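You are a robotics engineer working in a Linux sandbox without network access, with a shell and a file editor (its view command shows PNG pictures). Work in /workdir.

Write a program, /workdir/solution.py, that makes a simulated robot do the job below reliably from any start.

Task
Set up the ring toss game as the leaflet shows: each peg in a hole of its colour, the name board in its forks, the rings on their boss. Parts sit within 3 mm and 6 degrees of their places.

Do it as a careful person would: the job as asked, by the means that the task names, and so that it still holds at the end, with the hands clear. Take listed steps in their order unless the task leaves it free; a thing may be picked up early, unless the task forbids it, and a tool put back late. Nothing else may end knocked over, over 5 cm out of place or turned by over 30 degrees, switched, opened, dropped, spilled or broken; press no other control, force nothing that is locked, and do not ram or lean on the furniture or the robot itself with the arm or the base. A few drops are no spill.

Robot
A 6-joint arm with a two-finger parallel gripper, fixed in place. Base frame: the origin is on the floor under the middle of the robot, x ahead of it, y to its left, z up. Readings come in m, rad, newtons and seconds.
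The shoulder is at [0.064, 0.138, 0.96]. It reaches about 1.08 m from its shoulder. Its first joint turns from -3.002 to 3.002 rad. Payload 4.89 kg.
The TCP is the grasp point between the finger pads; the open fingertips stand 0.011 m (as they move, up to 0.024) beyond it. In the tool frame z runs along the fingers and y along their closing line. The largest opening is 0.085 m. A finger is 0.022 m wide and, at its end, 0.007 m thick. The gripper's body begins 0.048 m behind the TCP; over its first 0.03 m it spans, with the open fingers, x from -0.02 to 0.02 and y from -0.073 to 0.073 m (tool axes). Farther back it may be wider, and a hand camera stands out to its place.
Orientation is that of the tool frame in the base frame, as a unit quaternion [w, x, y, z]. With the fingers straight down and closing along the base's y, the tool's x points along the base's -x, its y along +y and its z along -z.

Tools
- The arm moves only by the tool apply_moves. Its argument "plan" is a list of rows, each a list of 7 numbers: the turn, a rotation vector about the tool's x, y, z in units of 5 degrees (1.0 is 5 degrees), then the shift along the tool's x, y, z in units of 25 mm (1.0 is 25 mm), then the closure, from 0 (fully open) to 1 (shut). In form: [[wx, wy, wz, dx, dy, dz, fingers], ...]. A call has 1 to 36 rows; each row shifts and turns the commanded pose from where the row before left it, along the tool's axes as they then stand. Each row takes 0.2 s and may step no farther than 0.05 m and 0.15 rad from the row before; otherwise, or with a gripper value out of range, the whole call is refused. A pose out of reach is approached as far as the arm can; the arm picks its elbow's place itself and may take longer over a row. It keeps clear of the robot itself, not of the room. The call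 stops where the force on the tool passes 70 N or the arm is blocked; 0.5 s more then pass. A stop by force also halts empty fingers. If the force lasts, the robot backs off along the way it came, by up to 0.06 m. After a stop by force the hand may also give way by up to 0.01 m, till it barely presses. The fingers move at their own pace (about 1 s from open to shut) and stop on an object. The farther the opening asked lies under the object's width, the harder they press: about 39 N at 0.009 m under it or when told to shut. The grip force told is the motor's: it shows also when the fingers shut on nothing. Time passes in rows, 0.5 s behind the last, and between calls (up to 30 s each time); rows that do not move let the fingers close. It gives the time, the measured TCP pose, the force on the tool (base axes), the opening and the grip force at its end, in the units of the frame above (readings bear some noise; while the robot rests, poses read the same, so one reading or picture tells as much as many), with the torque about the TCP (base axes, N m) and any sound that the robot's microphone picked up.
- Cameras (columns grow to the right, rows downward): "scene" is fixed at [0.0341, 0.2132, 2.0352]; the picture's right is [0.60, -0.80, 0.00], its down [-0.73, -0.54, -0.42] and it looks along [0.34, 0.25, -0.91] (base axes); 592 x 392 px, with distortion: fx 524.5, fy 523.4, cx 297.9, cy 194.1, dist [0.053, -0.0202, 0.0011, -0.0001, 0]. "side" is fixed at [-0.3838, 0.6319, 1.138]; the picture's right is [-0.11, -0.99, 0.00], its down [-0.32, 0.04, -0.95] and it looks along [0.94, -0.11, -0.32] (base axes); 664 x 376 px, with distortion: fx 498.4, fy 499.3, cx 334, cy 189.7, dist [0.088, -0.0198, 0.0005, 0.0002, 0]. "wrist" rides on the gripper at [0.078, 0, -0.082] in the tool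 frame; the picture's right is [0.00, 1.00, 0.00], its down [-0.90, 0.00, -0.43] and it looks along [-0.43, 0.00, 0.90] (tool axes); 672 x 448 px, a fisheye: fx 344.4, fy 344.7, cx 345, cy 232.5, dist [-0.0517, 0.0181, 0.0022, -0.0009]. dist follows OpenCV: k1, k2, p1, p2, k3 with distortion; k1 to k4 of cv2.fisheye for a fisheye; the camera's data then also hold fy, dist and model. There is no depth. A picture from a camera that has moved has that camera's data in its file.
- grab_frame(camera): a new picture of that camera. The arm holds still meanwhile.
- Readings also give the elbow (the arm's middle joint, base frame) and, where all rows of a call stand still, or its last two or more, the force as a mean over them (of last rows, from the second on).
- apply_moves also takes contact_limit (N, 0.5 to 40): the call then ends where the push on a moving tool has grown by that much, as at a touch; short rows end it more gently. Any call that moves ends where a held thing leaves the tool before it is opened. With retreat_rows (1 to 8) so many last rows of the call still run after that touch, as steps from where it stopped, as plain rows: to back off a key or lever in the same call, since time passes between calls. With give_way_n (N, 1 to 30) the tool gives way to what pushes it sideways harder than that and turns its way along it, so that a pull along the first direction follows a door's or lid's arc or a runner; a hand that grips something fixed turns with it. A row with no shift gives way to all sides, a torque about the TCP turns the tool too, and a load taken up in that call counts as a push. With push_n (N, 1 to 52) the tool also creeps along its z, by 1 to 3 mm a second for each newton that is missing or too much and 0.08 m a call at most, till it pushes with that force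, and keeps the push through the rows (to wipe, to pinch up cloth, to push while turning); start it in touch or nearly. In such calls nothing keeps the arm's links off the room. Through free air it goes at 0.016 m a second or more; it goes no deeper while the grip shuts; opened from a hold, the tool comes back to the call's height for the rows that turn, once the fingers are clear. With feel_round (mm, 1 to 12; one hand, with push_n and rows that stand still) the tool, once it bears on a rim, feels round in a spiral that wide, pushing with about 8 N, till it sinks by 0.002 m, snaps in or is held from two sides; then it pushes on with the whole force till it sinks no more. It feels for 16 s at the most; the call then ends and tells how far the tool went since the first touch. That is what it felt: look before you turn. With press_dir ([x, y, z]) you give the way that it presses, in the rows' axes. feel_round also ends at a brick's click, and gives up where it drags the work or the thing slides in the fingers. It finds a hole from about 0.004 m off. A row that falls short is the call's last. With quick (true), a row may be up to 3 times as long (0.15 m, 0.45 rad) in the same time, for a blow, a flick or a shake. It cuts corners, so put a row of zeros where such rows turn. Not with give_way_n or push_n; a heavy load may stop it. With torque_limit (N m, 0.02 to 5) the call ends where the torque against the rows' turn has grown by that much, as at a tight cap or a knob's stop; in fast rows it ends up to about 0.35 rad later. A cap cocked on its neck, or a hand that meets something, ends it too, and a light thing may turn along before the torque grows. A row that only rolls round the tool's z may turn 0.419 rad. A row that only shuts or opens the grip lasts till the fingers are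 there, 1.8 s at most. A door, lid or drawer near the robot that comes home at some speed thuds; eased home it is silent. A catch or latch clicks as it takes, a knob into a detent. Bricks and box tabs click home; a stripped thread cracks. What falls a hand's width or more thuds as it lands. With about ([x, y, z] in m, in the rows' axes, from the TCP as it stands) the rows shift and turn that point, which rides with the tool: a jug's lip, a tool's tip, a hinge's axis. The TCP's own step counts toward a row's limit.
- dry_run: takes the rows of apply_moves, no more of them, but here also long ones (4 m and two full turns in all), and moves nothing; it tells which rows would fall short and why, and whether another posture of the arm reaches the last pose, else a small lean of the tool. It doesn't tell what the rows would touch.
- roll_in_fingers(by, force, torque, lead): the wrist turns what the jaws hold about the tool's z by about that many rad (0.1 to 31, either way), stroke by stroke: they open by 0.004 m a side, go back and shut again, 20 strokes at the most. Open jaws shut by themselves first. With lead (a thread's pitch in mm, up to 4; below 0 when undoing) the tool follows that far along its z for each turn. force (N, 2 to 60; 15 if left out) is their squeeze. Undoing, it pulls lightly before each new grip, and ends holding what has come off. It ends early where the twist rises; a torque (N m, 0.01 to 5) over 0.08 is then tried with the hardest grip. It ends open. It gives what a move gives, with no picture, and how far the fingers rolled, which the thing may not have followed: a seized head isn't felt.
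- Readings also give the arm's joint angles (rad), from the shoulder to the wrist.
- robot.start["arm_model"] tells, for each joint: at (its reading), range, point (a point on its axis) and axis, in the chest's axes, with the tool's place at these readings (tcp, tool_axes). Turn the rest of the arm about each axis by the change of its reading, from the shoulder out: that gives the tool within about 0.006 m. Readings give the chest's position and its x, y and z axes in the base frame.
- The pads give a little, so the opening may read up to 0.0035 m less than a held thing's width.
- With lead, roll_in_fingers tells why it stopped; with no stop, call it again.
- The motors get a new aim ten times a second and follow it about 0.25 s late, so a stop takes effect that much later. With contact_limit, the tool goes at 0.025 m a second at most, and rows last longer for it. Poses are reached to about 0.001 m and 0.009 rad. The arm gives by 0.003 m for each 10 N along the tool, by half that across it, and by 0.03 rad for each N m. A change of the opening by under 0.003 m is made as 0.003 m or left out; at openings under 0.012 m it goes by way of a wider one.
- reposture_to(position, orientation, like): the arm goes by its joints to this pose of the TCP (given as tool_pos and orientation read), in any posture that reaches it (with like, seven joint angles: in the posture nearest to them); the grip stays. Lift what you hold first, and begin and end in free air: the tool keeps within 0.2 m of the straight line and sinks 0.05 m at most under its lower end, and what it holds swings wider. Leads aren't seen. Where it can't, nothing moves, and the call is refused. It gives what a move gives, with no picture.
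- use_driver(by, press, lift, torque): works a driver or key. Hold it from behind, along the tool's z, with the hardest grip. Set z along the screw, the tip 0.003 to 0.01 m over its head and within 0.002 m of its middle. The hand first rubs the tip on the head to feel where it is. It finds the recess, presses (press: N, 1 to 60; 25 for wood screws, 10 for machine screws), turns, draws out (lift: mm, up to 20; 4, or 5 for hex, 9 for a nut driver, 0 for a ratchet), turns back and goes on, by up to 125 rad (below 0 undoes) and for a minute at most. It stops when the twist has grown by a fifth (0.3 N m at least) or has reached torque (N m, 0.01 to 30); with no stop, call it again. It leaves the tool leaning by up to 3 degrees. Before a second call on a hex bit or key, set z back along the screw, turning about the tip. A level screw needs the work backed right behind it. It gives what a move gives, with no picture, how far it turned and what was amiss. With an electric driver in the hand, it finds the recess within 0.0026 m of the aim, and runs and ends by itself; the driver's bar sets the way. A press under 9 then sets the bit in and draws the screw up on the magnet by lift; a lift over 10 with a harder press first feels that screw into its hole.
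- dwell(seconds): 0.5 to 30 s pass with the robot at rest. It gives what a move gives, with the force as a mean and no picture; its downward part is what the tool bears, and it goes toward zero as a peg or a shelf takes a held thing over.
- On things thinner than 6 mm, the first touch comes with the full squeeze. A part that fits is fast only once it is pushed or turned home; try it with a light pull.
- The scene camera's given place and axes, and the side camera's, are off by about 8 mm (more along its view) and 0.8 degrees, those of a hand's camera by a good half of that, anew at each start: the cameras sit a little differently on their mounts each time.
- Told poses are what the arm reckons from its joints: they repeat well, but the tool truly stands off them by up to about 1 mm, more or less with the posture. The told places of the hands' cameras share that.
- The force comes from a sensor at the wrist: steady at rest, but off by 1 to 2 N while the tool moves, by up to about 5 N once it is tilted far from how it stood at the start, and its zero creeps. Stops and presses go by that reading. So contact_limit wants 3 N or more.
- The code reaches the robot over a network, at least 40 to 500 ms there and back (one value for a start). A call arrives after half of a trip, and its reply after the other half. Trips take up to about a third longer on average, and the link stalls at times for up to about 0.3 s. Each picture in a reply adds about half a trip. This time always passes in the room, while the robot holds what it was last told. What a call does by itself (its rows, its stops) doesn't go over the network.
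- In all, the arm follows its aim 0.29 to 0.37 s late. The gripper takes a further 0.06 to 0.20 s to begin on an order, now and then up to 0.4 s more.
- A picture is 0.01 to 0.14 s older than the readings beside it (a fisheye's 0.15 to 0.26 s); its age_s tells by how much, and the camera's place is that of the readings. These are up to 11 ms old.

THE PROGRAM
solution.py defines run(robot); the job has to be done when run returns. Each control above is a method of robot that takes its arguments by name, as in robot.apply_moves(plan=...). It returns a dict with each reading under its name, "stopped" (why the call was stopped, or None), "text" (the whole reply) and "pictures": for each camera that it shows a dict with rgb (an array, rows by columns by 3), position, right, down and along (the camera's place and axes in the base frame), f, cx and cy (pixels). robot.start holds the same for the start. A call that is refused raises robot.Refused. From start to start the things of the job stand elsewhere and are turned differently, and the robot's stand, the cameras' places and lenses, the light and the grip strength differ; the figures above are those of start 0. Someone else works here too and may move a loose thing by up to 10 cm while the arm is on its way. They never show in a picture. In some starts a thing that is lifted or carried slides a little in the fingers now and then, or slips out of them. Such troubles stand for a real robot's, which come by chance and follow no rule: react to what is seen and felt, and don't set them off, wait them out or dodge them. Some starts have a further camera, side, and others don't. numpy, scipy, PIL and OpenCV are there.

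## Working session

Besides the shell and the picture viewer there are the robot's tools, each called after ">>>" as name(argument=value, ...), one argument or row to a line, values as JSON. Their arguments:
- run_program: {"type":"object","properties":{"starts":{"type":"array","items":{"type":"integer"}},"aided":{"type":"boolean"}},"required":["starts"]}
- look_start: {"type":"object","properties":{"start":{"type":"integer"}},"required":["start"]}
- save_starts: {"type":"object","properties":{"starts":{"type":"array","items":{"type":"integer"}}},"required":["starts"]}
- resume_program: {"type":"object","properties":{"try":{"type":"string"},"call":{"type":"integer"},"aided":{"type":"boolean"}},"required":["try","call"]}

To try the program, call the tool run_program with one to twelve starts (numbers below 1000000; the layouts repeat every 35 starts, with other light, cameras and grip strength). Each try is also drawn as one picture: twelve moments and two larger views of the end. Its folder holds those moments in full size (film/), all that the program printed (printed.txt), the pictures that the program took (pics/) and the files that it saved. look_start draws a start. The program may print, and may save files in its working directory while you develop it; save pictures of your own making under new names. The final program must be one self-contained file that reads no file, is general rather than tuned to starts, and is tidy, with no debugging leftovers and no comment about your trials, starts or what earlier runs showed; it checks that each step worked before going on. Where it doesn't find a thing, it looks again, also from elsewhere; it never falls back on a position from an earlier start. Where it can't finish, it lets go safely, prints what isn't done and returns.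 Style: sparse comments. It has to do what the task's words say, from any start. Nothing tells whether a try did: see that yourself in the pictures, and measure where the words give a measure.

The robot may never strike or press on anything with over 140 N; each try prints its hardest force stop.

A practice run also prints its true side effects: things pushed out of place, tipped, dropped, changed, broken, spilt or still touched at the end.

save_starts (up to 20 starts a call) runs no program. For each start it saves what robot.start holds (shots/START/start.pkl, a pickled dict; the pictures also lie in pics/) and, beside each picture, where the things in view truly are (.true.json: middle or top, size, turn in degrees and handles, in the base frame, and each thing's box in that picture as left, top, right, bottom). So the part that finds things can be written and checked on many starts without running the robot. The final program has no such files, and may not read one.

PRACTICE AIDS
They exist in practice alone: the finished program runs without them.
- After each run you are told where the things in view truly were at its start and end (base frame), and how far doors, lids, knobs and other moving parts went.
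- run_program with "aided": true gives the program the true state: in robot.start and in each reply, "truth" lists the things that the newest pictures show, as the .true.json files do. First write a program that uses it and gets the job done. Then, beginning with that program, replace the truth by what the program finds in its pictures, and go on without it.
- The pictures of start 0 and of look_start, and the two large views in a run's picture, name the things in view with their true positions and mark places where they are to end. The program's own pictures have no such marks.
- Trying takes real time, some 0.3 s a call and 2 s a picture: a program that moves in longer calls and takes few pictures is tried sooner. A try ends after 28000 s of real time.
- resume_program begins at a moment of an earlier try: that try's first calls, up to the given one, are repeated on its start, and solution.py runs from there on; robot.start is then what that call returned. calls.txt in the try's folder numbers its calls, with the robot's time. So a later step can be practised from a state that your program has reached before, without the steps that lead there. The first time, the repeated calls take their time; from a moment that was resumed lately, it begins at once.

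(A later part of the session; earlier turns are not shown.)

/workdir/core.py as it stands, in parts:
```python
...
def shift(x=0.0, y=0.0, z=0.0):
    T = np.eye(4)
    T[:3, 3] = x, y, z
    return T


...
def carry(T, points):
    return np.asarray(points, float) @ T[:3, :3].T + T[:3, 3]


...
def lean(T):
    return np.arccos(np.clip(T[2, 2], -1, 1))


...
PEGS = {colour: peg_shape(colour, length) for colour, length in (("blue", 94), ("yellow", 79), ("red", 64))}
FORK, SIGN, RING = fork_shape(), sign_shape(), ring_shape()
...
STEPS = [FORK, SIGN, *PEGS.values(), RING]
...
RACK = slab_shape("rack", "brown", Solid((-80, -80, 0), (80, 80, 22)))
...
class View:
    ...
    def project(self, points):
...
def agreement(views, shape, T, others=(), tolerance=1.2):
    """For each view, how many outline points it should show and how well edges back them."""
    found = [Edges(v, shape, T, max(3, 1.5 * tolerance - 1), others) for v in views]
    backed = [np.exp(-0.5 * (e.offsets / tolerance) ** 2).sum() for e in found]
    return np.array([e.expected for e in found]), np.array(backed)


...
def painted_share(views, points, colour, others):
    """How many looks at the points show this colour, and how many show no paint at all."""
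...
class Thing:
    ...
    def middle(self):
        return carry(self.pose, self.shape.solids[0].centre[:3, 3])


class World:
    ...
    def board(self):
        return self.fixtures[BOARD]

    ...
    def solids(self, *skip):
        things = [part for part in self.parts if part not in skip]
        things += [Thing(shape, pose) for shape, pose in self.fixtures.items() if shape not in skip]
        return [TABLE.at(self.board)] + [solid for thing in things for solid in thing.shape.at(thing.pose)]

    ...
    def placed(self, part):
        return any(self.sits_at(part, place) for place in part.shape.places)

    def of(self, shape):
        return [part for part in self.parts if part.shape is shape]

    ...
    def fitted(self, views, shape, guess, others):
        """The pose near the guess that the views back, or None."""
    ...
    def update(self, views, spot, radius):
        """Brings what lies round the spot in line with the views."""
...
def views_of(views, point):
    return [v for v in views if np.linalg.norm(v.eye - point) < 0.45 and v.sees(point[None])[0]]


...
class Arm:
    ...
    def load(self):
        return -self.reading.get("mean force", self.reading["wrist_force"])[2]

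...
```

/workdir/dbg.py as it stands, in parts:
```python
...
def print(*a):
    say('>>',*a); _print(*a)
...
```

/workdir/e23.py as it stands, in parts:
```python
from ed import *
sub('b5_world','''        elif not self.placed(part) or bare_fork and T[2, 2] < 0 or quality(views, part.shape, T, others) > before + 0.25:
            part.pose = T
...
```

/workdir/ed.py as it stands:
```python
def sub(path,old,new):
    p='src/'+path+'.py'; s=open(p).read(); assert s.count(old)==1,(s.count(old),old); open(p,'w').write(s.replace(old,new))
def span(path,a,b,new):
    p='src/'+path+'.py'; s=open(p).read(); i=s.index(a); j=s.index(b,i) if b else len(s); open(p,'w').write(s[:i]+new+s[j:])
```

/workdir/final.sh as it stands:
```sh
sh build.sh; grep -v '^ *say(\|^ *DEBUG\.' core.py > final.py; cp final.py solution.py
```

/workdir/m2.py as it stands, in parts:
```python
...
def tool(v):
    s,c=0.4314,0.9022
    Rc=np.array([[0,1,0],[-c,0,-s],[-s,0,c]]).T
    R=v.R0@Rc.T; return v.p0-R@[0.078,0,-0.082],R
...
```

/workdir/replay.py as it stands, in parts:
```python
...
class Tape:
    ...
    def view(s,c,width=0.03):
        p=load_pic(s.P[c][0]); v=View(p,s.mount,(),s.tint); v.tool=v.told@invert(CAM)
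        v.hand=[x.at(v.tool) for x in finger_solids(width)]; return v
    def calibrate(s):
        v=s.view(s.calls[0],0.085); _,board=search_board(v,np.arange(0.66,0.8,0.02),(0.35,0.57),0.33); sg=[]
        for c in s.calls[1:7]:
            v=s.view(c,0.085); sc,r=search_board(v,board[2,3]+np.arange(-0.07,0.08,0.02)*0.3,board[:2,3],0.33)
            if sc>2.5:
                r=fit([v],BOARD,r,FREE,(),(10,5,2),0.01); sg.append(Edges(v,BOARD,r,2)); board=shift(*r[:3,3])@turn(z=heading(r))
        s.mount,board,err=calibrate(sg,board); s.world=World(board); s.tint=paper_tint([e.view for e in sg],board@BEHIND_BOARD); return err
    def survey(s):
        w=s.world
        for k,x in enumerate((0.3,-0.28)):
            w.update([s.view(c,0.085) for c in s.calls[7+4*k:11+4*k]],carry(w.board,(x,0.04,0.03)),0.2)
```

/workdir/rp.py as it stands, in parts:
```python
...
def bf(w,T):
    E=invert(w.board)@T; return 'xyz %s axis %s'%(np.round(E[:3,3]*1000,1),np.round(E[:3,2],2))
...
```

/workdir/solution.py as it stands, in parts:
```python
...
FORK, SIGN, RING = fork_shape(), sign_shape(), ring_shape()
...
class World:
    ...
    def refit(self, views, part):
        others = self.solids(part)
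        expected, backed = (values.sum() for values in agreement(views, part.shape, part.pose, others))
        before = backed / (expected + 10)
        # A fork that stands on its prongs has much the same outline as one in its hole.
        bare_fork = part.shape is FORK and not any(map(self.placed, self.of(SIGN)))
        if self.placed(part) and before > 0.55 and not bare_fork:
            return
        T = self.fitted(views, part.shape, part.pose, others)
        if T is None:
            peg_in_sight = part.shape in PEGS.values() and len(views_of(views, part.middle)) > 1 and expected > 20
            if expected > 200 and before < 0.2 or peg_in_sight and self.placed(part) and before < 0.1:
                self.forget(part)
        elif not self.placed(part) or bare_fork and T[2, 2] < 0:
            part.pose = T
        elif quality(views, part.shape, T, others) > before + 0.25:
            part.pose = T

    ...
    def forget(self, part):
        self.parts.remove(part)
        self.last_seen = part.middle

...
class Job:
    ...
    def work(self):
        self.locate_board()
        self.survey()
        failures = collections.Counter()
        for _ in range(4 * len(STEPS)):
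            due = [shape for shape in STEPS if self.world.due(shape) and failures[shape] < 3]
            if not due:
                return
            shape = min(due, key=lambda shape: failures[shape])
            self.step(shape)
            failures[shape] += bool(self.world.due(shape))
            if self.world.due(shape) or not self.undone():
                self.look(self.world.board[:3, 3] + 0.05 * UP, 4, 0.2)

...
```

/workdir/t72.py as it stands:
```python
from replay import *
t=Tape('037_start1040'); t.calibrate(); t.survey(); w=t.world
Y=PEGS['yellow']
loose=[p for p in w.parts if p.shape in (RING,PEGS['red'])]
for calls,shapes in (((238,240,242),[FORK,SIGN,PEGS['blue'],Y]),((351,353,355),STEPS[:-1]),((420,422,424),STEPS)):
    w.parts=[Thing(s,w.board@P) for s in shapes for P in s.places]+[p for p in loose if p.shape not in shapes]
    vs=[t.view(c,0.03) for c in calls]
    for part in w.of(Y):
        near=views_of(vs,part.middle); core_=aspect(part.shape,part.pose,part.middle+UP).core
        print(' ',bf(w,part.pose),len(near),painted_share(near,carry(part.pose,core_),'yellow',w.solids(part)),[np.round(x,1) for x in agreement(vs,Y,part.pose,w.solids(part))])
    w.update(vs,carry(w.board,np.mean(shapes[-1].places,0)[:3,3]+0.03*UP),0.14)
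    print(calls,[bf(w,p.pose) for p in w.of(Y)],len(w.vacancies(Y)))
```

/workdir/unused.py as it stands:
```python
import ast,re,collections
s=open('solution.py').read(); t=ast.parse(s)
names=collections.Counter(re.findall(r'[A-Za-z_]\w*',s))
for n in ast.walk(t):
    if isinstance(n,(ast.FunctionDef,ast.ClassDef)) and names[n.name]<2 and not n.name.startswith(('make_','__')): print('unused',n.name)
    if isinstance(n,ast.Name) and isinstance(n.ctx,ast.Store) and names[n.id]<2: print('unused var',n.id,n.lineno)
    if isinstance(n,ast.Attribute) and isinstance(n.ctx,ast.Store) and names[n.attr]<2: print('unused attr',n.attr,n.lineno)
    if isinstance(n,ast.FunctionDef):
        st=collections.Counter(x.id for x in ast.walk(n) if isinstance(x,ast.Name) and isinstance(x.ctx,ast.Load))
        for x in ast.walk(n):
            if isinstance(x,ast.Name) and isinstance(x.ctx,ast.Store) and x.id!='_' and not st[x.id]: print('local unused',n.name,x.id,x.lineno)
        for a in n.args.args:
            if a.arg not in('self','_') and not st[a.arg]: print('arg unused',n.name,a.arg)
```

View /workdir/v/a.png

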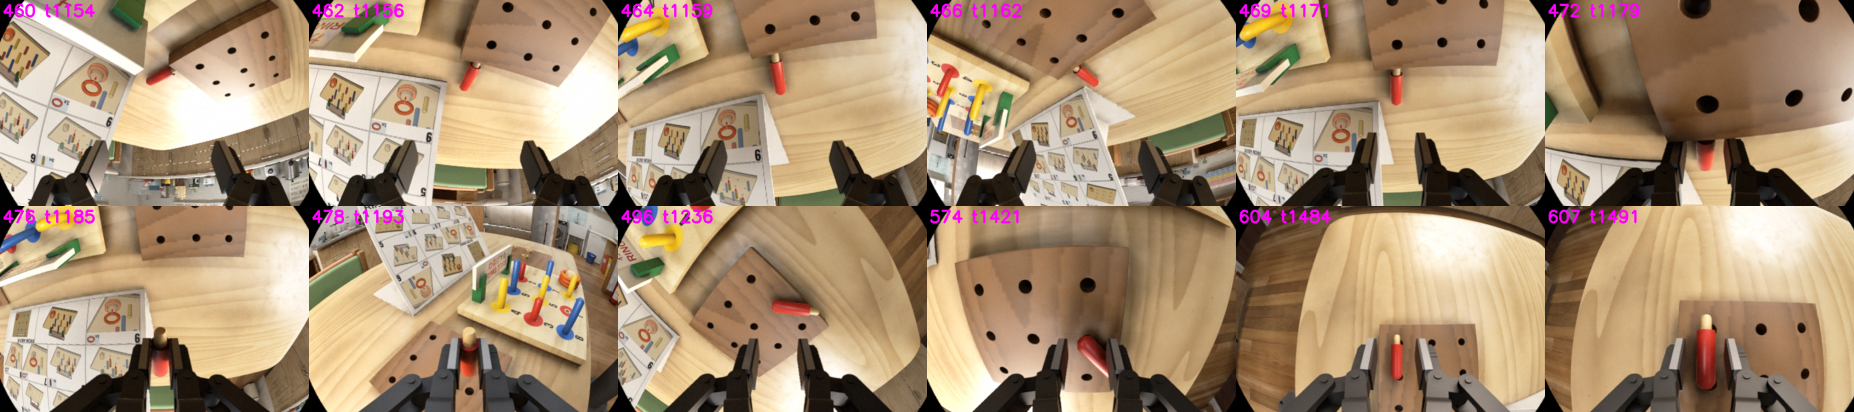

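```bash
cd /workdir && export OMP_NUM_THREADS=1 && cat > t99.py <<'E'
from replay import *
t=Tape('046_start1119'); t.calibrate(); t.survey(); w=t.world; R=PEGS['red']
base=[Thing(s,w.board@P) for s in STEPS[:4] for P in s.places]+[Thing(R,w.board@P) for P in R.places[:2]]+[Thing(RING,w.board@P) for P in RING.places]
for cs in ((486,488),(492,494),(503,505),(514,516),(525,527),(536,538),(547,549),(567,569),(580,582)):
    peg=Thing(R,w.fixtures[RACK]@shift(0,-0.05,0.008)); w.parts=base+[peg]
    vs=[t.view(c,0.032) for c in cs]; o=w.solids(peg)
    e,b=(x.sum() for x in agreement(vs,R,peg.pose,o)); T=w.fitted(vs,R,peg.pose,o)
    s=(cs,e,round(b/(e+10),2),np.round(painted_share(vs,carry(peg.pose,R.core),'red',o),1),T is not None and bf(w,T))
    w.update(vs,peg.middle,0.02); print(*s,'->',[bf(w,p.pose) for p in w.of(R) if not w.placed(p)])
E
python t99.py
```

```text
(486, 488) 92 0.21 [8. 2.] False -> ['xyz [-292.5   23.6    8. ] axis [0. 0. 1.]']
(492, 494) 92 0.16 [5.9 4. ] False -> ['xyz [-292.5   23.6    8. ] axis [0. 0. 1.]']
(503, 505) 92 0.15 [6. 4.] False -> ['xyz [-292.5   23.6    8. ] axis [0. 0. 1.]']
(514, 516) 92 0.23 [8. 2.] False -> ['xyz [-292.5   23.6    8. ] axis [0. 0. 1.]']
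(525, 527) 92 0.17 [7. 3.] False -> ['xyz [-292.5   23.6    8. ] axis [0. 0. 1.]']
(536, 538) 92 0.16 [6. 4.] False -> ['xyz [-292.5   23.6    8. ] axis [0. 0. 1.]']
(547, 549) 92 0.17 [6.3 3. ] False -> ['xyz [-292.5   23.6    8. ] axis [0. 0. 1.]']
(567, 569) 92 0.19 [8. 2.] False -> ['xyz [-292.5   23.6    8. ] axis [0. 0. 1.]']
(580, 582) 92 0.05 [5. 4.] False -> ['xyz [-292.5   23.6    8. ] axis [0. 0. 1.]']
```

```bash
cd /workdir && export OMP_NUM_THREADS=1 && cat > t100.py <<'E'
from replay import *
import glob,os,sys,pickle
out=[]
for run in sorted(os.path.basename(d) for p in sys.argv[2:] for d in glob.glob('runs/'+p)):
    t=Tape(run); t.calibrate(); t.survey(); w=t.world; calls=t.calls[15:]
    groups=[[calls[0]]]
    for a,b in zip(calls,calls[1:]):
        if b-a<=2 and len(groups[-1])<4: groups[-1].append(b)
        else: groups.append([b])
    parts=list(w.parts); series={id(p):[] for p in parts}
    for g in groups:
        vs=[v for v in (t.view(c,0.032) for c in g) if v.tool[2,3]>w.table+0.12]
        if len(vs)<2: continue
        for p in parts:
            near=views_of(vs,p.middle)
            if len(near)<2 or p.shape is SIGN: continue
            e,b=(x.sum() for x in agreement(vs,p.shape,p.pose,w.solids(p)))
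            aimed=max(np.linalg.norm(v.project(p.middle[None])[0]-(345,200)) for v in vs)<60
            if e>60: series[id(p)].append((g[0],int(e),round(float(b/(e+10)),2),aimed))
    for p in parts: out.append((run,p.shape.name,lean(p.pose),series[id(p)]))
    print(run[-4:],len(parts),end='; ',flush=True)
    pickle.dump(out,open(sys.argv[1],'wb'))
E
(timeout 570 python t100.py q1.pkl '045_*' '043_start1065' '042_start1051' > o1.txt 2>&1 & timeout 570 python t100.py q2.pkl '046_*' '037_start1046' '028_start1027' > o2.txt 2>&1; wait); cat o1.txt o2.txt; cat > t101.py <<'E'
import pickle,numpy as np,collections
D=pickle.load(open('q1.pkl','rb'))+pickle.load(open('q2.pkl','rb')); Q=collections.defaultdict(list)
for run,name,l,s in D:
    good=[i for i,x in enumerate(s) if x[2]>0.45]
    if not good: continue
    for x in s[:good[-1]+1]:
        Q[name].append(x[2])
        if x[2]<0.3: print(run[-4:],name,round(l,1),x)
    for x in s[good[-1]+1:]:
        if x[3] and x[2]>0.12: print('   later, aimed',run[-4:],name,round(l,1),x)
for k,v in Q.items(): print(k,len(v),np.round(np.percentile(v,[0,1,5,50]),2))
E
python t101.py | tail -50
```

```text
1051 15; 1065 15; 1069 15; 1070 15; 1071 15; 1072 15; 1073 15; 1074 15; 1076 15; 1077 15; 1078 15; 1079 15; 1100 15; 1103 15; 1027 15; 1046 15; 1115 15; 1116 15; 1117 15; 1118 15; 1119 15; 1120 15; 1121 15; 1122 15; 1123 9; 1124 15; 1125 15; 1126 15; 1078 yellow peg 0.0 (141, 95, 0.28, np.False_)
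1046 yellow peg 0.0 (177, 85, 0.26, np.False_)
1123 red peg 1.6 (103, 105, 0.26, np.False_)
fork 79 [0.5  0.55 0.57 0.66]
ring 313 [0.4  0.52 0.62 0.85]
blue peg 204 [0.43 0.5  0.62 0.8 ]
yellow peg 573 [0.26 0.46 0.56 0.79]
red peg 701 [0.26 0.42 0.53 0.78]
```

```bash
cd /workdir && export OMP_NUM_THREADS=1 && python - <<'E'
from ed import sub
sub('b5_world','''            peg_in_sight = part.shape in PEGS.values() and len(views_of(views, part.middle)) > 1 and expected > 20
            if expected > 200 and before < 0.2 or peg_in_sight and self.placed(part) and before < 0.1:
                self.forget(part)
''','''            post_in_sight = part.shape.length and len(views_of(views, part.middle)) > 1
            if self.placed(part):
                lost = post_in_sight and part.shape is not FORK and expected > 20 and before < 0.1
            else:
                lost = post_in_sight and expected > 60 and before < 0.25
            if lost or expected > 200 and before < 0.2:
                self.forget(part)
''')
sub('e_job','''failures[shape] < 3]''','''failures[shape] < 4]''')
sub('e_job','''            shape = min(due, key=lambda shape: failures[shape])
''','''            shape = min(due, key=lambda shape: failures[shape] // 2)
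''')
E
sh final.sh; python unused.py; awk 'length>120' solution.py; grep -n 'say(\|DEBUG\|truth' solution.py; python t99.py > o1.txt 2>&1 & (python t94.py; python t72.py | grep '^(') > o2.txt 2>&1; wait; cut -c1-150 o1.txt; cut -c1-130 o2.txt; diff good_045.py solution.py
```

```text
(486, 488) 92 0.21 [8. 2.] False -> []
(492, 494) 92 0.16 [5.9 4. ] False -> []
(503, 505) 92 0.15 [6. 4.] False -> []
(514, 516) 92 0.23 [8. 2.] False -> []
(525, 527) 92 0.17 [7. 3.] False -> []
(536, 538) 92 0.16 [6. 4.] False -> []
(547, 549) 92 0.17 [6.3 3. ] False -> []
(567, 569) 92 0.19 [8. 2.] False -> []
(580, 582) 92 0.05 [5. 4.] False -> []
0.3147143170470482 0.9946031251217706
{'leaflet': (array([ -2., 228.]), np.float64(1.7), True), 'tray': (array([322., 107.]), np.float64(2.3), True), 'rack': (array([-2
['xyz [-242.7   25.1    8. ] axis [0. 0. 1.]', 'xyz [-342.8   22.     8. ] axis [0. 0. 1.]', 'xyz [-243.5  154.9    8. ] axis [0.0
{'leaflet': (array([ -2., 228.]), np.float64(1.7), True), 'tray': (array([322., 107.]), np.float64(2.3), True), 'rack': (array([-2
[317, 319, 321, 323] xyz [-243.3  155.2    8. ] axis [0.07 1.   0.  ] True
(0.4, np.float64(0.49036012751363056))
{'leaflet': (array([ -2., 228.]), np.float64(1.7), True), 'tray': (array([322., 107.]), np.float64(2.3), True), 'rack': (array([-2
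[325, 327, 329, 331] xyz [-243.3  154.8    8. ] axis [0.07 1.   0.  ] True
(0.4, np.float64(0.49020913873510974))
{'leaflet': (array([ -2., 228.]), np.float64(1.7), True), 'tray': (array([322., 107.]), np.float64(2.3), True), 'rack': (array([-2
[333, 335, 337, 339] xyz [-243.4  154.9    8. ] axis [0.07 1.   0.  ] True
(0.4, np.float64(0.4902388223852176))
{'leaflet': (array([ -2., 228.]), np.float64(1.7), True), 'tray': (array([322., 107.]), np.float64(2.3), True), 'rack': (array([-2
[382, 384, 386, 388] xyz [-243.4  154.9    8. ] axis [0.07 1.   0.  ] True
(0.4, np.float64(0.4902388223852176))
(238, 240, 242) ['xyz [-110.   62.   10.] axis [0. 0. 1.]', 'xyz [ 40. -82.  10.] axis [0. 0. 1.]'] 1
(351, 353, 355) ['xyz [-110.   62.   10.] axis [0. 0. 1.]', 'xyz [ 40. -82.  10.] axis [0. 0. 1.]', 'xyz [-34.1  15.4  32. ] axis 
(420, 422, 424) ['xyz [-110.   62.   10.] axis [0. 0. 1.]', 'xyz [-35. -10.  10.] axis [0. 0. 1.]', 'xyz [ 40. -82.  10.] axis [0.
623,624c623,625
<     """The pose with the best border contrast, within a spread of shifts and turns along the face's axes."""
<     random, spread, middle = np.random.default_rng(0), np.array(spread, float), guess @ face.centre
---
>     """The pose with the best border contrast, within a spread of shifts and turns along level axes."""
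>     random, spread = np.random.default_rng(0), np.array(spread, float)
>     middle = shift(*(guess @ face.centre)[:3, 3]) @ turn(z=heading(guess))
629c630
<         return middle @ steps @ invert(face.centre)
---
>         return middle @ steps @ invert(middle) @ guess
1053,1054c1054,1059
<             peg_in_sight = part.shape in PEGS.values() and len(views_of(views, part.middle)) > 1 and expected > 20
<             if expected > 200 and before < 0.2 or peg_in_sight and self.placed(part) and before < 0.1:
---
>             post_in_sight = part.shape.length and len(views_of(views, part.middle)) > 1
>             if self.placed(part):
>                 lost = post_in_sight and part.shape is not FORK and expected > 20 and before < 0.1
>             else:
>                 lost = post_in_sight and expected > 60 and before < 0.25
>             if lost or expected > 200 and before < 0.2:
1861c1866
<             due = [shape for shape in STEPS if self.world.due(shape) and failures[shape] < 3]
---
>             due = [shape for shape in STEPS if self.world.due(shape) and failures[shape] < 4]
1864c1869
<             shape = min(due, key=lambda shape: failures[shape])
---
>             shape = min(due, key=lambda shape: failures[shape] // 2)
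```

>>> run_program(
  starts=[1154,1127,1128,1129,1130,1131,1132,1133,1134,1136,1137,1145],
)

```text
start 1154: the program ran to its end; ended at 1212 s after 495 calls; force stops 0; side effects: none; picture: runs/047_start1154/film.png
truly, at the start (base frame, m): ring toss board middle [0.317, 0.539, 0.754], turned -47.0 degrees; yellow peg middle [0.207, 0.769, 0.768], turned -46.0 degrees; blue peg middle [0.243, 0.804, 0.775], turned -46.0 degrees; red peg middle [0.171, 0.734, 0.76], turned -46.0 degrees; red peg middle [0.292, 0.843, 0.728], turned -52.0 degrees; yellow peg middle [0.172, 0.805, 0.768], turned -46.0 degrees; blue peg middle [0.208, 0.84, 0.775], turned -46.0 degrees; blue peg middle [0.173, 0.875, 0.775], turned -46.0 degrees; red peg middle [0.101, 0.805, 0.76], turned -46.0 degrees; yellow peg middle [0.137, 0.84, 0.768], turned -46.0 degrees; green fork post middle [0.588, 0.458, 0.738], turned -79.0 degrees; green fork post middle [0.651, 0.339, 0.766], turned -45.0 degrees; name board middle [0.668, 0.427, 0.758], turned -45.0 degrees; orange ring middle [0.505, 0.382, 0.734], turned -45.0 degrees; orange ring middle [0.564, 0.323, 0.734], turned -45.0 degrees; orange ring middle [0.622, 0.264, 0.734], turned -45.0 degrees
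truly, at the end (base frame, m): ring toss board middle [0.317, 0.538, 0.754], turned -48.0 degrees; yellow peg middle [0.286, 0.557, 0.77], turned -63.0 degrees; blue peg middle [0.336, 0.502, 0.777], turned -73.0 degrees; red peg middle [0.235, 0.613, 0.762], turned -58.0 degrees; red peg middle [0.39, 0.551, 0.762], turned 132.0 degrees; yellow peg middle [0.283, 0.454, 0.77], turned -72.0 degrees; blue peg middle [0.182, 0.564, 0.777], turned -70.0 degrees; blue peg middle [0.339, 0.606, 0.777], turned -77.0 degrees; red peg middle [0.232, 0.509, 0.762], turned -65.0 degrees; yellow peg middle [0.288, 0.661, 0.77], turned -74.0 degrees; green fork post middle [0.321, 0.699, 0.767], turned -47.0 degrees; green fork post middle [0.43, 0.581, 0.767], turned -47.0 degrees; name board middle [0.376, 0.639, 0.798], turned -48.0 degrees; orange ring middle [0.338, 0.398, 0.75], turned 28.0 degrees; orange ring middle [0.338, 0.398, 0.762], turned 25.0 degrees; orange ring middle [0.337, 0.398, 0.774], turned -3.0 degrees
Trying again: a red peg turned in the fingers.
The game is set up.

start 1127: the program ran to its end; ended at 1290 s after 552 calls; force stops 0; side effects: none; picture: runs/047_start1127/film.png
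truly, at the start (base frame, m): ring toss board middle [0.506, 0.571, 0.754], turned -46.0 degrees; yellow peg middle [0.361, 0.75, 0.768], turned -45.0 degrees; blue peg middle [0.396, 0.785, 0.775], turned -45.0 degrees; red peg middle [0.291, 0.636, 0.752], turned -75.0 degrees; red peg middle [0.277, 0.898, 0.728], turned -134.0 degrees; yellow peg middle [0.325, 0.785, 0.768], turned -45.0 degrees; blue peg middle [0.361, 0.82, 0.775], turned -45.0 degrees; blue peg middle [0.325, 0.856, 0.775], turned -45.0 degrees; red peg middle [0.325, 0.713, 0.76], turned 84.0 degrees; yellow peg middle [0.29, 0.82, 0.768], turned -45.0 degrees; green fork post middle [0.688, 0.422, 0.765], turned -45.0 degrees; green fork post middle [0.792, 0.339, 0.766], turned -45.0 degrees; name board middle [0.81, 0.428, 0.758], turned -45.0 degrees; orange ring middle [0.646, 0.382, 0.734], turned -45.0 degrees; orange ring middle [0.705, 0.323, 0.734], turned -45.0 degrees; orange ring middle [0.764, 0.264, 0.734], turned -45.0 degrees
truly, at the end (base frame, m): ring toss board middle [0.506, 0.571, 0.754], turned -46.0 degrees; yellow peg middle [0.475, 0.693, 0.77], turned -81.0 degrees; blue peg middle [0.37, 0.593, 0.777], turned -77.0 degrees; red peg middle [0.423, 0.643, 0.762], turned -87.0 degrees; red peg middle [0.579, 0.585, 0.762], turned -105.0 degrees; yellow peg middle [0.475, 0.589, 0.77], turned -73.0 degrees; blue peg middle [0.526, 0.639, 0.777], turned 105.0 degrees; blue peg middle [0.527, 0.535, 0.777], turned -59.0 degrees; red peg middle [0.423, 0.539, 0.762], turned 75.0 degrees; yellow peg middle [0.475, 0.485, 0.77], turned -81.0 degrees; green fork post middle [0.618, 0.616, 0.767], turned -46.0 degrees; green fork post middle [0.508, 0.731, 0.767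], turned -46.0 degrees; name board middle [0.563, 0.674, 0.798], turned -46.0 degrees; orange ring middle [0.531, 0.43, 0.75], turned -36.0 degrees; orange ring middle [0.53, 0.43, 0.762], turned -29.0 degrees; orange ring middle [0.53, 0.429, 0.774], turned -44.0 degrees
Trying again: a blue peg slipped out of the fingers.
The game is set up.

start 1128: the program ran to its end; ended at 928 s after 418 calls; force stops 0; side effects: none; picture: runs/047_start1128/film.png
truly, at the start (base frame, m): ring toss board middle [0.387, 0.517, 0.754], turned -47.0 degrees; yellow peg middle [0.254, 0.714, 0.768], turned -45.0 degrees; blue peg middle [0.29, 0.75, 0.775], turned -45.0 degrees; red peg middle [0.307, 0.839, 0.728], turned 133.0 degrees; red peg middle [0.302, 0.706, 0.752], turned 176.0 degrees; yellow peg middle [0.219, 0.75, 0.768], turned -45.0 degrees; blue peg middle [0.254, 0.785, 0.775], turned -45.0 degrees; blue peg middle [0.219, 0.82, 0.775], turned -45.0 degrees; red peg middle [0.148, 0.75, 0.76], turned -45.0 degrees; yellow peg middle [0.184, 0.785, 0.768], turned -45.0 degrees; green fork post middle [0.587, 0.396, 0.765], turned -41.0 degrees; green fork post middle [0.686, 0.304, 0.766], turned -45.0 degrees; name board middle [0.703, 0.393, 0.758], turned -45.0 degrees; orange ring middle [0.54, 0.347, 0.734], turned -45.0 degrees; orange ring middle [0.599, 0.288, 0.734], turned -45.0 degrees; orange ring middle [0.658, 0.229, 0.734], turned -45.0 degrees
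truly, at the end (base frame, m): ring toss board middle [0.387, 0.517, 0.754], turned -47.0 degrees; yellow peg middle [0.354, 0.432, 0.77], turned -77.0 degrees; blue peg middle [0.409, 0.584, 0.777], turned -83.0 degrees; red peg middle [0.303, 0.487, 0.762], turned -171.0 degrees; red peg middle [0.46, 0.53, 0.762], turned 160.0 degrees; yellow peg middle [0.356, 0.536, 0.77], turned -82.0 degrees; blue peg middle [0.253, 0.542, 0.777], turned -58.0 degrees; blue peg middle [0.407, 0.481, 0.777], turned -75.0 degrees; red peg middle [0.306, 0.591, 0.762], turned -52.0 degrees; yellow peg middle [0.358, 0.64, 0.77], turned -68.0 degrees; green fork post middle [0.5, 0.56, 0.767], turned -47.0 degrees; green fork post middle [0.391, 0.677, 0.767], turned -47.0 degrees; name board middle [0.445, 0.619, 0.798], turned -47.0 degrees; orange ring middle [0.409, 0.376, 0.75], turned 24.0 degrees; orange ring middle [0.409, 0.375, 0.762], turned 30.0 degrees; orange ring middle [0.409, 0.376, 0.774], turned 8.0 degrees
The game is set up.

start 1129: the program ran to its end; ended at 1124 s after 482 calls; force stops 0; side effects: none; picture: runs/047_start1129/film.png
truly, at the start (base frame, m): ring toss board middle [0.437, 0.571, 0.754], turned -44.0 degrees; yellow peg middle [0.289, 0.77, 0.768], turned -41.0 degrees; blue peg middle [0.322, 0.808, 0.775], turned -41.0 degrees; red peg middle [0.3, 0.703, 0.752], turned -33.0 degrees; red peg middle [0.256, 0.664, 0.752], turned -124.0 degrees; yellow peg middle [0.252, 0.802, 0.768], turned -41.0 degrees; blue peg middle [0.284, 0.84, 0.775], turned -41.0 degrees; blue peg middle [0.247, 0.873, 0.775], turned -41.0 degrees; red peg middle [0.361, 0.764, 0.728], turned 85.0 degrees; yellow peg middle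 [0.214, 0.835, 0.768], turned -41.0 degrees; green fork post middle [0.609, 0.445, 0.765], turned 11.0 degrees; green fork post middle [0.721, 0.34, 0.766], turned -45.0 degrees; name board middle [0.739, 0.428, 0.758], turned -45.0 degrees; orange ring middle [0.576, 0.382, 0.734], turned -45.0 degrees; orange ring middle [0.634, 0.323, 0.734], turned -45.0 degrees; orange ring middle [0.693, 0.265, 0.734], turned -45.0 degrees
truly, at the end (base frame, m): ring toss board middle [0.437, 0.571, 0.754], turned -44.0 degrees; yellow peg middle [0.409, 0.484, 0.77], turned -103.0 degrees; blue peg middle [0.455, 0.639, 0.777], turned -76.0 degrees; red peg middle [0.355, 0.536, 0.762], turned -103.0 degrees; red peg middle [0.351, 0.64, 0.762], turned -132.0 degrees; yellow peg middle [0.405, 0.588, 0.77], turned -75.0 degrees; blue peg middle [0.302, 0.588, 0.777], turned -80.0 degrees; blue peg middle [0.459, 0.536, 0.777], turned -69.0 degrees; red peg middle [0.509, 0.587, 0.762], turned -104.0 degrees; yellow peg middle [0.401, 0.692, 0.77], turned -60.0 degrees; green fork post middle [0.547, 0.62, 0.767], turned -44.0 degrees; green fork post middle [0.431, 0.731, 0.767], turned -44.0 degrees; name board middle [0.489, 0.675, 0.798], turned -44.0 degrees; orange ring middle [0.468, 0.43, 0.75], turned 42.0 degrees; orange ring middle [0.466, 0.431, 0.762], turned 37.0 degrees; orange ring middle [0.467, 0.43, 0.774], turned 3.0 degrees
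Trying again: a yellow peg slipped out of the fingers.
Trying again: a ring slipped out of the fingers.
The game is set up.

start 1130: the program ran to its end; ended at 2622 s after 747 calls; force stops 0; side effects: none; picture: runs/047_start1130/film.png
truly, at the start (base frame, m): ring toss board middle [0.339, 0.539, 0.754], turned -49.0 degrees; yellow peg middle [0.219, 0.75, 0.768], turned -45.0 degrees; blue peg middle [0.254, 0.785, 0.775], turned -45.0 degrees; red peg middle [0.28, 0.728, 0.74], turned -132.0 degrees; red peg middle [0.188, 0.908, 0.752], turned -59.0 degrees; yellow peg middle [0.184, 0.785, 0.768], turned -45.0 degrees; blue peg middle [0.219, 0.82, 0.775], turned -45.0 degrees; blue peg middle [0.184, 0.856, 0.775], turned -45.0 degrees; red peg middle [0.21, 0.659, 0.742], turned -142.0 degrees; yellow peg middle [0.148, 0.82, 0.768], turned -45.0 degrees; green fork post middle [0.563, 0.439, 0.765], turned -29.0 degrees; green fork post middle [0.65, 0.34, 0.766], turned -45.0 degrees; name board middle [0.668, 0.428, 0.758], turned -45.0 degrees; orange ring middle [0.505, 0.382, 0.734], turned -45.0 degrees; orange ring middle [0.564, 0.323, 0.734], turned -45.0 degrees; orange ring middle [0.622, 0.265, 0.734], turned -45.0 degrees
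truly, at the end (base frame, m): ring toss board middle [0.338, 0.539, 0.754], turned -49.0 degrees; yellow peg middle [0.308, 0.559, 0.77], turned -66.0 degrees; blue peg middle [0.357, 0.502, 0.777], turned -84.0 degrees; red peg middle [0.406, 0.61, 0.752], turned 37.0 degrees; red peg middle [0.258, 0.615, 0.762], turned -64.0 degrees; yellow peg middle [0.302, 0.455, 0.77], turned -84.0 degrees; blue peg middle [0.204, 0.567, 0.777], turned -69.0 degrees; blue peg middle [0.362, 0.606, 0.777], turned -71.0 degrees; red peg middle [0.253, 0.511, 0.762], turned -41.0 degrees; yellow peg middle [0.312, 0.662, 0.77], turned -77.0 degrees; green fork post middle [0.452, 0.578, 0.767], turned -49.0 degrees; green fork post middle [0.347, 0.699, 0.767], turned -49.0 degrees; name board middle [0.4, 0.639, 0.798], turned -49.0 degrees; orange ring middle [0.355, 0.399, 0.75], turned 30.0 degrees; orange ring middle [0.355, 0.398, 0.762], turned 25.0 degrees; orange ring middle [0.355, 0.398, 0.774], turned 0.0 degrees
Trying again: there is no room to grip a red peg.
Trying again: there is no room to grip a red peg.
Trying again: there is no room to grip a red peg.
Trying again: there is no room to grip a red peg.
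Trying again: there is no room to grip a red peg.
Trying again: there is no room to grip a red peg.
Trying again: there is no room to grip a red peg.
Trying again: there is no room to grip a red peg.
Trying again: there is no room to grip a red peg.
Trying again: there is no room to grip a red peg.
Trying again: there is no room to grip a red peg.
Trying again: there is no room to grip a red peg.
Trying again: there is no room to grip a red peg.
Trying again: there is no room to grip a red peg.
Trying again: there is no room to grip a red peg.
Trying again: there is no room to grip a red peg.
Trying again: there is no room to grip a red peg.
Trying again: there is no room to grip a red peg.
Trying again: there is no room to grip a red peg.
Trying again: there is no room to grip a red peg.
Trying again: there is no room to grip a red peg.
Trying again: there is no room to grip a red peg.
Trying again: there is no room to grip a red peg.
Trying again: there is no room to grip a red peg.
Trying again: there is no room to grip a red peg.
Trying again: there is no room to grip a red peg.
Trying again: there is no room to grip a red peg.
Trying again: there is no room to grip a red peg.
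Trying again: there is no room to grip a red peg.
Trying again: there is no room to grip a red peg.
Trying again: there is no room to grip a red peg.
Trying again: there is no room to grip a red peg.
Not done: red peg.

start 1131: the program ran to its end; ended at 973 s after 418 calls; force stops 0; side effects: none; picture: runs/047_start1131/film.png
truly, at the start (base frame, m): ring toss board middle [0.502, 0.573, 0.754], turned -45.0 degrees; yellow peg middle [0.348, 0.763, 0.768], turned -51.0 degrees; blue peg middle [0.387, 0.794, 0.775], turned -51.0 degrees; red peg middle [0.337, 0.677, 0.752], turned 46.0 degrees; red peg middle [0.375, 0.714, 0.728], turned -9.0 degrees; yellow peg middle [0.316, 0.802, 0.768], turned -51.0 degrees; blue peg middle [0.355, 0.833, 0.775], turned -51.0 degrees; blue peg middle [0.323, 0.872, 0.775], turned -51.0 degrees; red peg middle [0.246, 0.809, 0.76], turned -51.0 degrees; yellow peg middle [0.285, 0.84, 0.768], turned -51.0 degrees; green fork post middle [0.691, 0.424, 0.765], turned -111.0 degrees; green fork post middle [0.792, 0.34, 0.766], turned -45.0 degrees; name board middle [0.81, 0.428, 0.758], turned -45.0 degrees; orange ring middle [0.646, 0.382, 0.734], turned -45.0 degrees; orange ring middle [0.705, 0.323, 0.734], turned -45.0 degrees; orange ring middle [0.764, 0.265, 0.734], turned -45.0 degrees
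truly, at the end (base frame, m): ring toss board middle [0.502, 0.573, 0.754], turned -45.0 degrees; yellow peg middle [0.468, 0.695, 0.77], turned -71.0 degrees; blue peg middle [0.366, 0.593, 0.777], turned -78.0 degrees; red peg middle [0.417, 0.644, 0.762], turned 7.0 degrees; red peg middle [0.574, 0.589, 0.762], turned -105.0 degrees; yellow peg middle [0.472, 0.486, 0.77], turned -88.0 degrees; blue peg middle [0.523, 0.538, 0.777], turned -95.0 degrees; blue peg middle [0.522, 0.641, 0.777], turned -61.0 degrees; red peg middle [0.419, 0.539, 0.762], turned -73.0 degrees; yellow peg middle [0.471, 0.591, 0.77], turned -69.0 degrees; green fork post middle [0.613, 0.62, 0.767], turned -45.0 degrees; green fork post middle [0.499, 0.733, 0.767], turned -45.0 degrees; name board middle [0.556, 0.677, 0.798], turned -45.0 degrees; orange ring middle [0.529, 0.433, 0.75], turned -38.0 degrees; orange ring middle [0.529, 0.433, 0.762], turned -37.0 degrees; orange ring middle [0.53, 0.434, 0.774], turned -53.0 degrees
The game is set up.

start 1132: the program ran to its end; ended at 1998 s after 786 calls; force stops 0; side effects: none; picture: runs/047_start1132/film.png
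truly, at the start (base frame, m): ring toss board middle [0.357, 0.634, 0.754], turned -48.0 degrees; yellow peg middle [0.219, 0.82, 0.768], turned -45.0 degrees; blue peg middle [0.254, 0.856, 0.775], turned -45.0 degrees; red peg middle [0.112, 0.802, 0.752], turned -177.0 degrees; red peg middle [0.182, 0.734, 0.752], turned 48.0 degrees; yellow peg middle [0.184, 0.856, 0.768], turned -45.0 degrees; blue peg middle [0.219, 0.891, 0.775], turned -45.0 degrees; blue peg middle [0.184, 0.926, 0.775], turned -45.0 degrees; red peg middle [0.079, 0.833, 0.752], turned 116.0 degrees; yellow peg middle [0.148, 0.891, 0.768], turned -45.0 degrees; green fork post middle [0.567, 0.513, 0.765], turned 107.0 degrees; green fork post middle [0.65, 0.41, 0.766], turned -45.0 degrees; name board middle [0.668, 0.499, 0.758], turned -45.0 degrees; orange ring middle [0.505, 0.453, 0.734], turned -45.0 degrees; orange ring middle [0.563, 0.394, 0.734], turned -45.0 degrees; orange ring middle [0.622, 0.335, 0.734], turned -45.0 degrees
truly, at the end (base frame, m): ring toss board middle [0.357, 0.634, 0.754], turned -48.0 degrees; yellow peg middle [0.326, 0.653, 0.77], turned -56.0 degrees; blue peg middle [0.223, 0.661, 0.777], turned -53.0 degrees; red peg middle [0.273, 0.605, 0.762], turned 160.0 degrees; red peg middle [0.276, 0.709, 0.762], turned 52.0 degrees; yellow peg middle [0.323, 0.55, 0.77], turned -73.0 degrees; blue peg middle [0.377, 0.598, 0.777], turned -65.0 degrees; blue peg middle [0.379, 0.702, 0.777], turned -59.0 degrees; red peg middle [0.43, 0.646, 0.762], turned 79.0 degrees; yellow peg middle [0.329, 0.757, 0.77], turned -72.0 degrees; green fork post middle [0.47, 0.676, 0.767], turned 132.0 degrees; green fork post middle [0.362, 0.795, 0.767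], turned -48.0 degrees; name board middle [0.417, 0.735, 0.798], turned -48.0 degrees; orange ring middle [0.376, 0.493, 0.75], turned 24.0 degrees; orange ring middle [0.376, 0.493, 0.762], turned 20.0 degrees; orange ring middle [0.376, 0.494, 0.774], turned -8.0 degrees
The game is set up.

start 1133: the program ran to its end; ended at 896 s after 413 calls; force stops 0; side effects: none; picture: runs/047_start1133/film.png
truly, at the start (base frame, m): ring toss board middle [0.423, 0.641, 0.754], turned -46.0 degrees; yellow peg middle [0.29, 0.82, 0.768], turned -45.0 degrees; blue peg middle [0.325, 0.856, 0.775], turned -45.0 degrees; red peg middle [0.254, 0.785, 0.76], turned -45.0 degrees; red peg middle [0.267, 0.968, 0.752], turned 153.0 degrees; yellow peg middle [0.254, 0.856, 0.768], turned -45.0 degrees; blue peg middle [0.29, 0.891, 0.775], turned -45.0 degrees; blue peg middle [0.254, 0.926, 0.775], turned -45.0 degrees; red peg middle [0.349, 0.935, 0.728], turned 134.0 degrees; yellow peg middle [0.219, 0.891, 0.768], turned -45.0 degrees; green fork post middle [0.626, 0.524, 0.765], turned -159.0 degrees; green fork post middle [0.721, 0.41, 0.766], turned -45.0 degrees; name board middle [0.739, 0.499, 0.758], turned -45.0 degrees; orange ring middle [0.575, 0.453, 0.734], turned -45.0 degrees; orange ring middle [0.634, 0.394, 0.734], turned -45.0 degrees; orange ring middle [0.693, 0.335, 0.734], turned -45.0 degrees
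truly, at the end (base frame, m): ring toss board middle [0.423, 0.641, 0.754], turned -46.0 degrees; yellow peg middle [0.391, 0.555, 0.77], turned -80.0 degrees; blue peg middle [0.444, 0.606, 0.777], turned -76.0 degrees; red peg middle [0.495, 0.655, 0.762], turned -55.0 degrees; red peg middle [0.339, 0.61, 0.762], turned 165.0 degrees; yellow peg middle [0.391, 0.659, 0.77], turned -80.0 degrees; blue peg middle [0.288, 0.664, 0.777], turned -61.0 degrees; blue peg middle [0.443, 0.709, 0.777], turned -63.0 degrees; red peg middle [0.339, 0.714, 0.762], turned 89.0 degrees; yellow peg middle [0.392, 0.764, 0.77], turned -55.0 degrees; green fork post middle [0.424, 0.801, 0.767], turned -46.0 degrees; green fork post middle [0.535, 0.685, 0.767], turned -47.0 degrees; name board middle [0.479, 0.743, 0.798], turned -46.0 degrees; orange ring middle [0.446, 0.501, 0.75], turned 23.0 degrees; orange ring middle [0.446, 0.5, 0.762], turned 27.0 degrees; orange ring middle [0.446, 0.501, 0.774], turned -1.0 degrees
The game is set up.

start 1134: the program ran to its end; ended at 955 s after 412 calls; force stops 0; side effects: none; picture: runs/047_start1134/film.png
truly, at the start (base frame, m): ring toss board middle [0.431, 0.644, 0.754], turned -45.0 degrees; yellow peg middle [0.29, 0.82, 0.768], turned -45.0 degrees; blue peg middle [0.325, 0.856, 0.775], turned -45.0 degrees; red peg middle [0.133, 0.851, 0.752], turned 178.0 degrees; red peg middle [0.338, 0.813, 0.752], turned -151.0 degrees; yellow peg middle [0.254, 0.856, 0.768], turned -45.0 degrees; blue peg middle [0.29, 0.891, 0.775], turned -45.0 degrees; blue peg middle [0.254, 0.926, 0.775], turned -45.0 degrees; red peg middle [0.148, 0.914, 0.728], turned 44.0 degrees; yellow peg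 middle [0.219, 0.891, 0.768], turned -45.0 degrees; green fork post middle [0.626, 0.51, 0.765], turned -83.0 degrees; green fork post middle [0.721, 0.41, 0.766], turned -45.0 degrees; name board middle [0.739, 0.499, 0.758], turned -45.0 degrees; orange ring middle [0.575, 0.453, 0.734], turned -45.0 degrees; orange ring middle [0.634, 0.394, 0.734], turned -45.0 degrees; orange ring middle [0.693, 0.335, 0.734], turned -45.0 degrees
truly, at the end (base frame, m): ring toss board middle [0.431, 0.644, 0.754], turned -45.0 degrees; yellow peg middle [0.402, 0.558, 0.77], turned -74.0 degrees; blue peg middle [0.45, 0.712, 0.777], turned -77.0 degrees; red peg middle [0.504, 0.659, 0.762], turned 145.0 degrees; red peg middle [0.348, 0.611, 0.762], turned -161.0 degrees; yellow peg middle [0.399, 0.662, 0.77], turned -76.0 degrees; blue peg middle [0.452, 0.609, 0.777], turned -63.0 degrees; blue peg middle [0.295, 0.664, 0.777], turned -55.0 degrees; red peg middle [0.346, 0.715, 0.762], turned -120.0 degrees; yellow peg middle [0.397, 0.766, 0.77], turned -65.0 degrees; green fork post middle [0.542, 0.691, 0.767], turned -45.0 degrees; green fork post middle [0.428, 0.804, 0.767], turned -45.0 degrees; name board middle [0.485, 0.747, 0.798], turned -45.0 degrees; orange ring middle [0.458, 0.505, 0.75], turned 33.0 degrees; orange ring middle [0.458, 0.504, 0.762], turned 25.0 degrees; orange ring middle [0.458, 0.505, 0.774], turned 6.0 degrees
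The game is set up.

start 1136: the program ran to its end; ended at 1001 s after 399 calls; force stops 0; side effects: none; picture: runs/047_start1136/film.png
truly, at the start (base frame, m): ring toss board middle [0.431, 0.644, 0.754], turned -45.0 degrees; yellow peg middle [0.29, 0.82, 0.768], turned -45.0 degrees; blue peg middle [0.325, 0.856, 0.775], turned -45.0 degrees; red peg middle [0.365, 0.872, 0.752], turned 171.0 degrees; red peg middle [0.148, 0.873, 0.752], turned 89.0 degrees; yellow peg middle [0.254, 0.856, 0.768], turned -45.0 degrees; blue peg middle [0.29, 0.891, 0.775], turned -45.0 degrees; blue peg middle [0.254, 0.926, 0.775], turned -45.0 degrees; red peg middle [0.295, 0.769, 0.752], turned 45.0 degrees; yellow peg middle [0.219, 0.891, 0.768], turned -45.0 degrees; green fork post middle [0.624, 0.514, 0.765], turned -47.0 degrees; green fork post middle [0.721, 0.41, 0.766], turned -45.0 degrees; name board middle [0.739, 0.499, 0.758], turned -45.0 degrees; orange ring middle [0.575, 0.453, 0.734], turned -45.0 degrees; orange ring middle [0.634, 0.394, 0.734], turned -45.0 degrees; orange ring middle [0.693, 0.335, 0.734], turned -45.0 degrees
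truly, at the end (base frame, m): ring toss board middle [0.431, 0.644, 0.754], turned -45.0 degrees; yellow peg middle [0.401, 0.557, 0.77], turned -82.0 degrees; blue peg middle [0.45, 0.712, 0.777], turned -81.0 degrees; red peg middle [0.346, 0.715, 0.762], turned 161.0 degrees; red peg middle [0.349, 0.611, 0.762], turned 68.0 degrees; yellow peg middle [0.399, 0.661, 0.77], turned -75.0 degrees; blue peg middle [0.452, 0.608, 0.777], turned -62.0 degrees; blue peg middle [0.296, 0.664, 0.777], turned -43.0 degrees; red peg middle [0.503, 0.659, 0.762], turned 41.0 degrees; yellow peg middle [0.397, 0.765, 0.77], turned -62.0 degrees; green fork post middle [0.542, 0.69, 0.767], turned -45.0 degrees; green fork post middle [0.429, 0.804, 0.767], turned -45.0 degrees; name board middle [0.485, 0.747, 0.798], turned -45.0 degrees; orange ring middle [0.458, 0.504, 0.75], turned 29.0 degrees; orange ring middle [0.458, 0.504, 0.762], turned 35.0 degrees; orange ring middle [0.458, 0.504, 0.774], turned -2.0 degrees
Trying again: a ring was moved.
The game is set up.

start 1137: the program ran to its end; ended at 1471 s after 531 calls; force stops 0; side effects: none; picture: runs/047_start1137/film.png
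truly, at the start (base frame, m): ring toss board middle [0.431, 0.573, 0.754], turned -45.0 degrees; yellow peg middle [0.29, 0.75, 0.768], turned -45.0 degrees; blue peg middle [0.325, 0.785, 0.775], turned -45.0 degrees; red peg middle [0.35, 0.86, 0.728], turned -48.0 degrees; red peg middle [0.219, 0.75, 0.76], turned -45.0 degrees; yellow peg middle [0.254, 0.785, 0.768], turned -45.0 degrees; blue peg middle [0.29, 0.82, 0.775], turned -45.0 degrees; blue peg middle [0.254, 0.856, 0.775], turned -45.0 degrees; red peg middle [0.31, 0.714, 0.752], turned 78.0 degrees; yellow peg middle [0.219, 0.82, 0.768], turned -45.0 degrees; green fork post middle [0.624, 0.443, 0.765], turned -28.0 degrees; green fork post middle [0.721, 0.34, 0.766], turned -45.0 degrees; name board middle [0.739, 0.428, 0.758], turned -45.0 degrees; orange ring middle [0.576, 0.382, 0.734], turned -45.0 degrees; orange ring middle [0.634, 0.323, 0.734], turned -45.0 degrees; orange ring middle [0.693, 0.265, 0.734], turned -45.0 degrees
truly, at the end (base frame, m): ring toss board middle [0.431, 0.573, 0.754], turned -45.0 degrees; yellow peg middle [0.4, 0.591, 0.77], turned -77.0 degrees; blue peg middle [0.451, 0.642, 0.777], turned 135.0 degrees; red peg middle [0.504, 0.588, 0.762], turned 75.0 degrees; red peg middle [0.347, 0.643, 0.762], turned -61.0 degrees; yellow peg middle [0.397, 0.694, 0.77], turned -75.0 degrees; blue peg middle [0.453, 0.537, 0.777], turned -79.0 degrees; blue peg middle [0.296, 0.593, 0.777], turned -40.0 degrees; red peg middle [0.349, 0.54, 0.762], turned 64.0 degrees; yellow peg middle [0.402, 0.487, 0.77], turned -78.0 degrees; green fork post middle [0.542, 0.62, 0.767], turned -45.0 degrees; green fork post middle [0.429, 0.733, 0.767], turned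 -45.0 degrees; name board middle [0.486, 0.675, 0.798], turned -45.0 degrees; orange ring middle [0.458, 0.433, 0.75], turned 21.0 degrees; orange ring middle [0.458, 0.433, 0.762], turned 25.0 degrees; orange ring middle [0.458, 0.433, 0.774], turned 13.0 degrees
Trying again: a blue peg slipped out of the fingers.
The game is set up.

start 1145: the program ran to its end; ended at 1114 s after 476 calls; force stops 0; side effects: none; picture: runs/047_start1145/film.png
truly, at the start (base frame, m): ring toss board middle [0.319, 0.592, 0.754], turned -40.0 degrees; yellow peg middle [0.184, 0.785, 0.768], turned -45.0 degrees; blue peg middle [0.219, 0.82, 0.775], turned -45.0 degrees; red peg middle [0.049, 0.891, 0.728], turned -128.0 degrees; red peg middle [0.113, 0.785, 0.76], turned -45.0 degrees; yellow peg middle [0.148, 0.82, 0.768], turned -45.0 degrees; blue peg middle [0.184, 0.856, 0.775], turned -45.0 degrees; blue peg middle [0.148, 0.891, 0.775], turned -45.0 degrees; red peg middle [0.022, 0.787, 0.728], turned -55.0 degrees; yellow peg middle [0.113, 0.856, 0.768], turned -45.0 degrees; green fork post middle [0.454, 0.343, 0.757], turned 137.0 degrees; green fork post middle [0.615, 0.375, 0.766], turned -45.0 degrees; name board middle [0.633, 0.463, 0.758], turned -45.0 degrees; orange ring middle [0.469, 0.417, 0.734], turned -45.0 degrees; orange ring middle [0.528, 0.359, 0.734], turned -45.0 degrees; orange ring middle [0.587, 0.3, 0.734], turned -45.0 degrees
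truly, at the end (base frame, m): ring toss board middle [0.319, 0.592, 0.754], turned -40.0 degrees; yellow peg middle [0.296, 0.504, 0.77], turned -73.0 degrees; blue peg middle [0.181, 0.6, 0.777], turned -63.0 degrees; red peg middle [0.228, 0.655, 0.762], turned -68.0 degrees; red peg middle [0.389, 0.614, 0.762], turned -61.0 degrees; yellow peg middle [0.286, 0.607, 0.77], turned -75.0 degrees; blue peg middle [0.343, 0.558, 0.777], turned -75.0 degrees; blue peg middle [0.332, 0.661, 0.777], turned -70.0 degrees; red peg middle [0.239, 0.552, 0.762], turned 68.0 degrees; yellow peg middle [0.274, 0.71, 0.77], turned -69.0 degrees; green fork post middle [0.425, 0.648, 0.767], turned 140.0 degrees; green fork post middle [0.302, 0.751, 0.767], turned -40.0 degrees; name board middle [0.365, 0.698, 0.798], turned -40.0 degrees; orange ring middle [0.358, 0.455, 0.75], turned 33.0 degrees; orange ring middle [0.358, 0.455, 0.762], turned 27.0 degrees; orange ring middle [0.356, 0.454, 0.774], turned 7.0 degrees
Trying again: a red peg was moved.
The game is set up.
```

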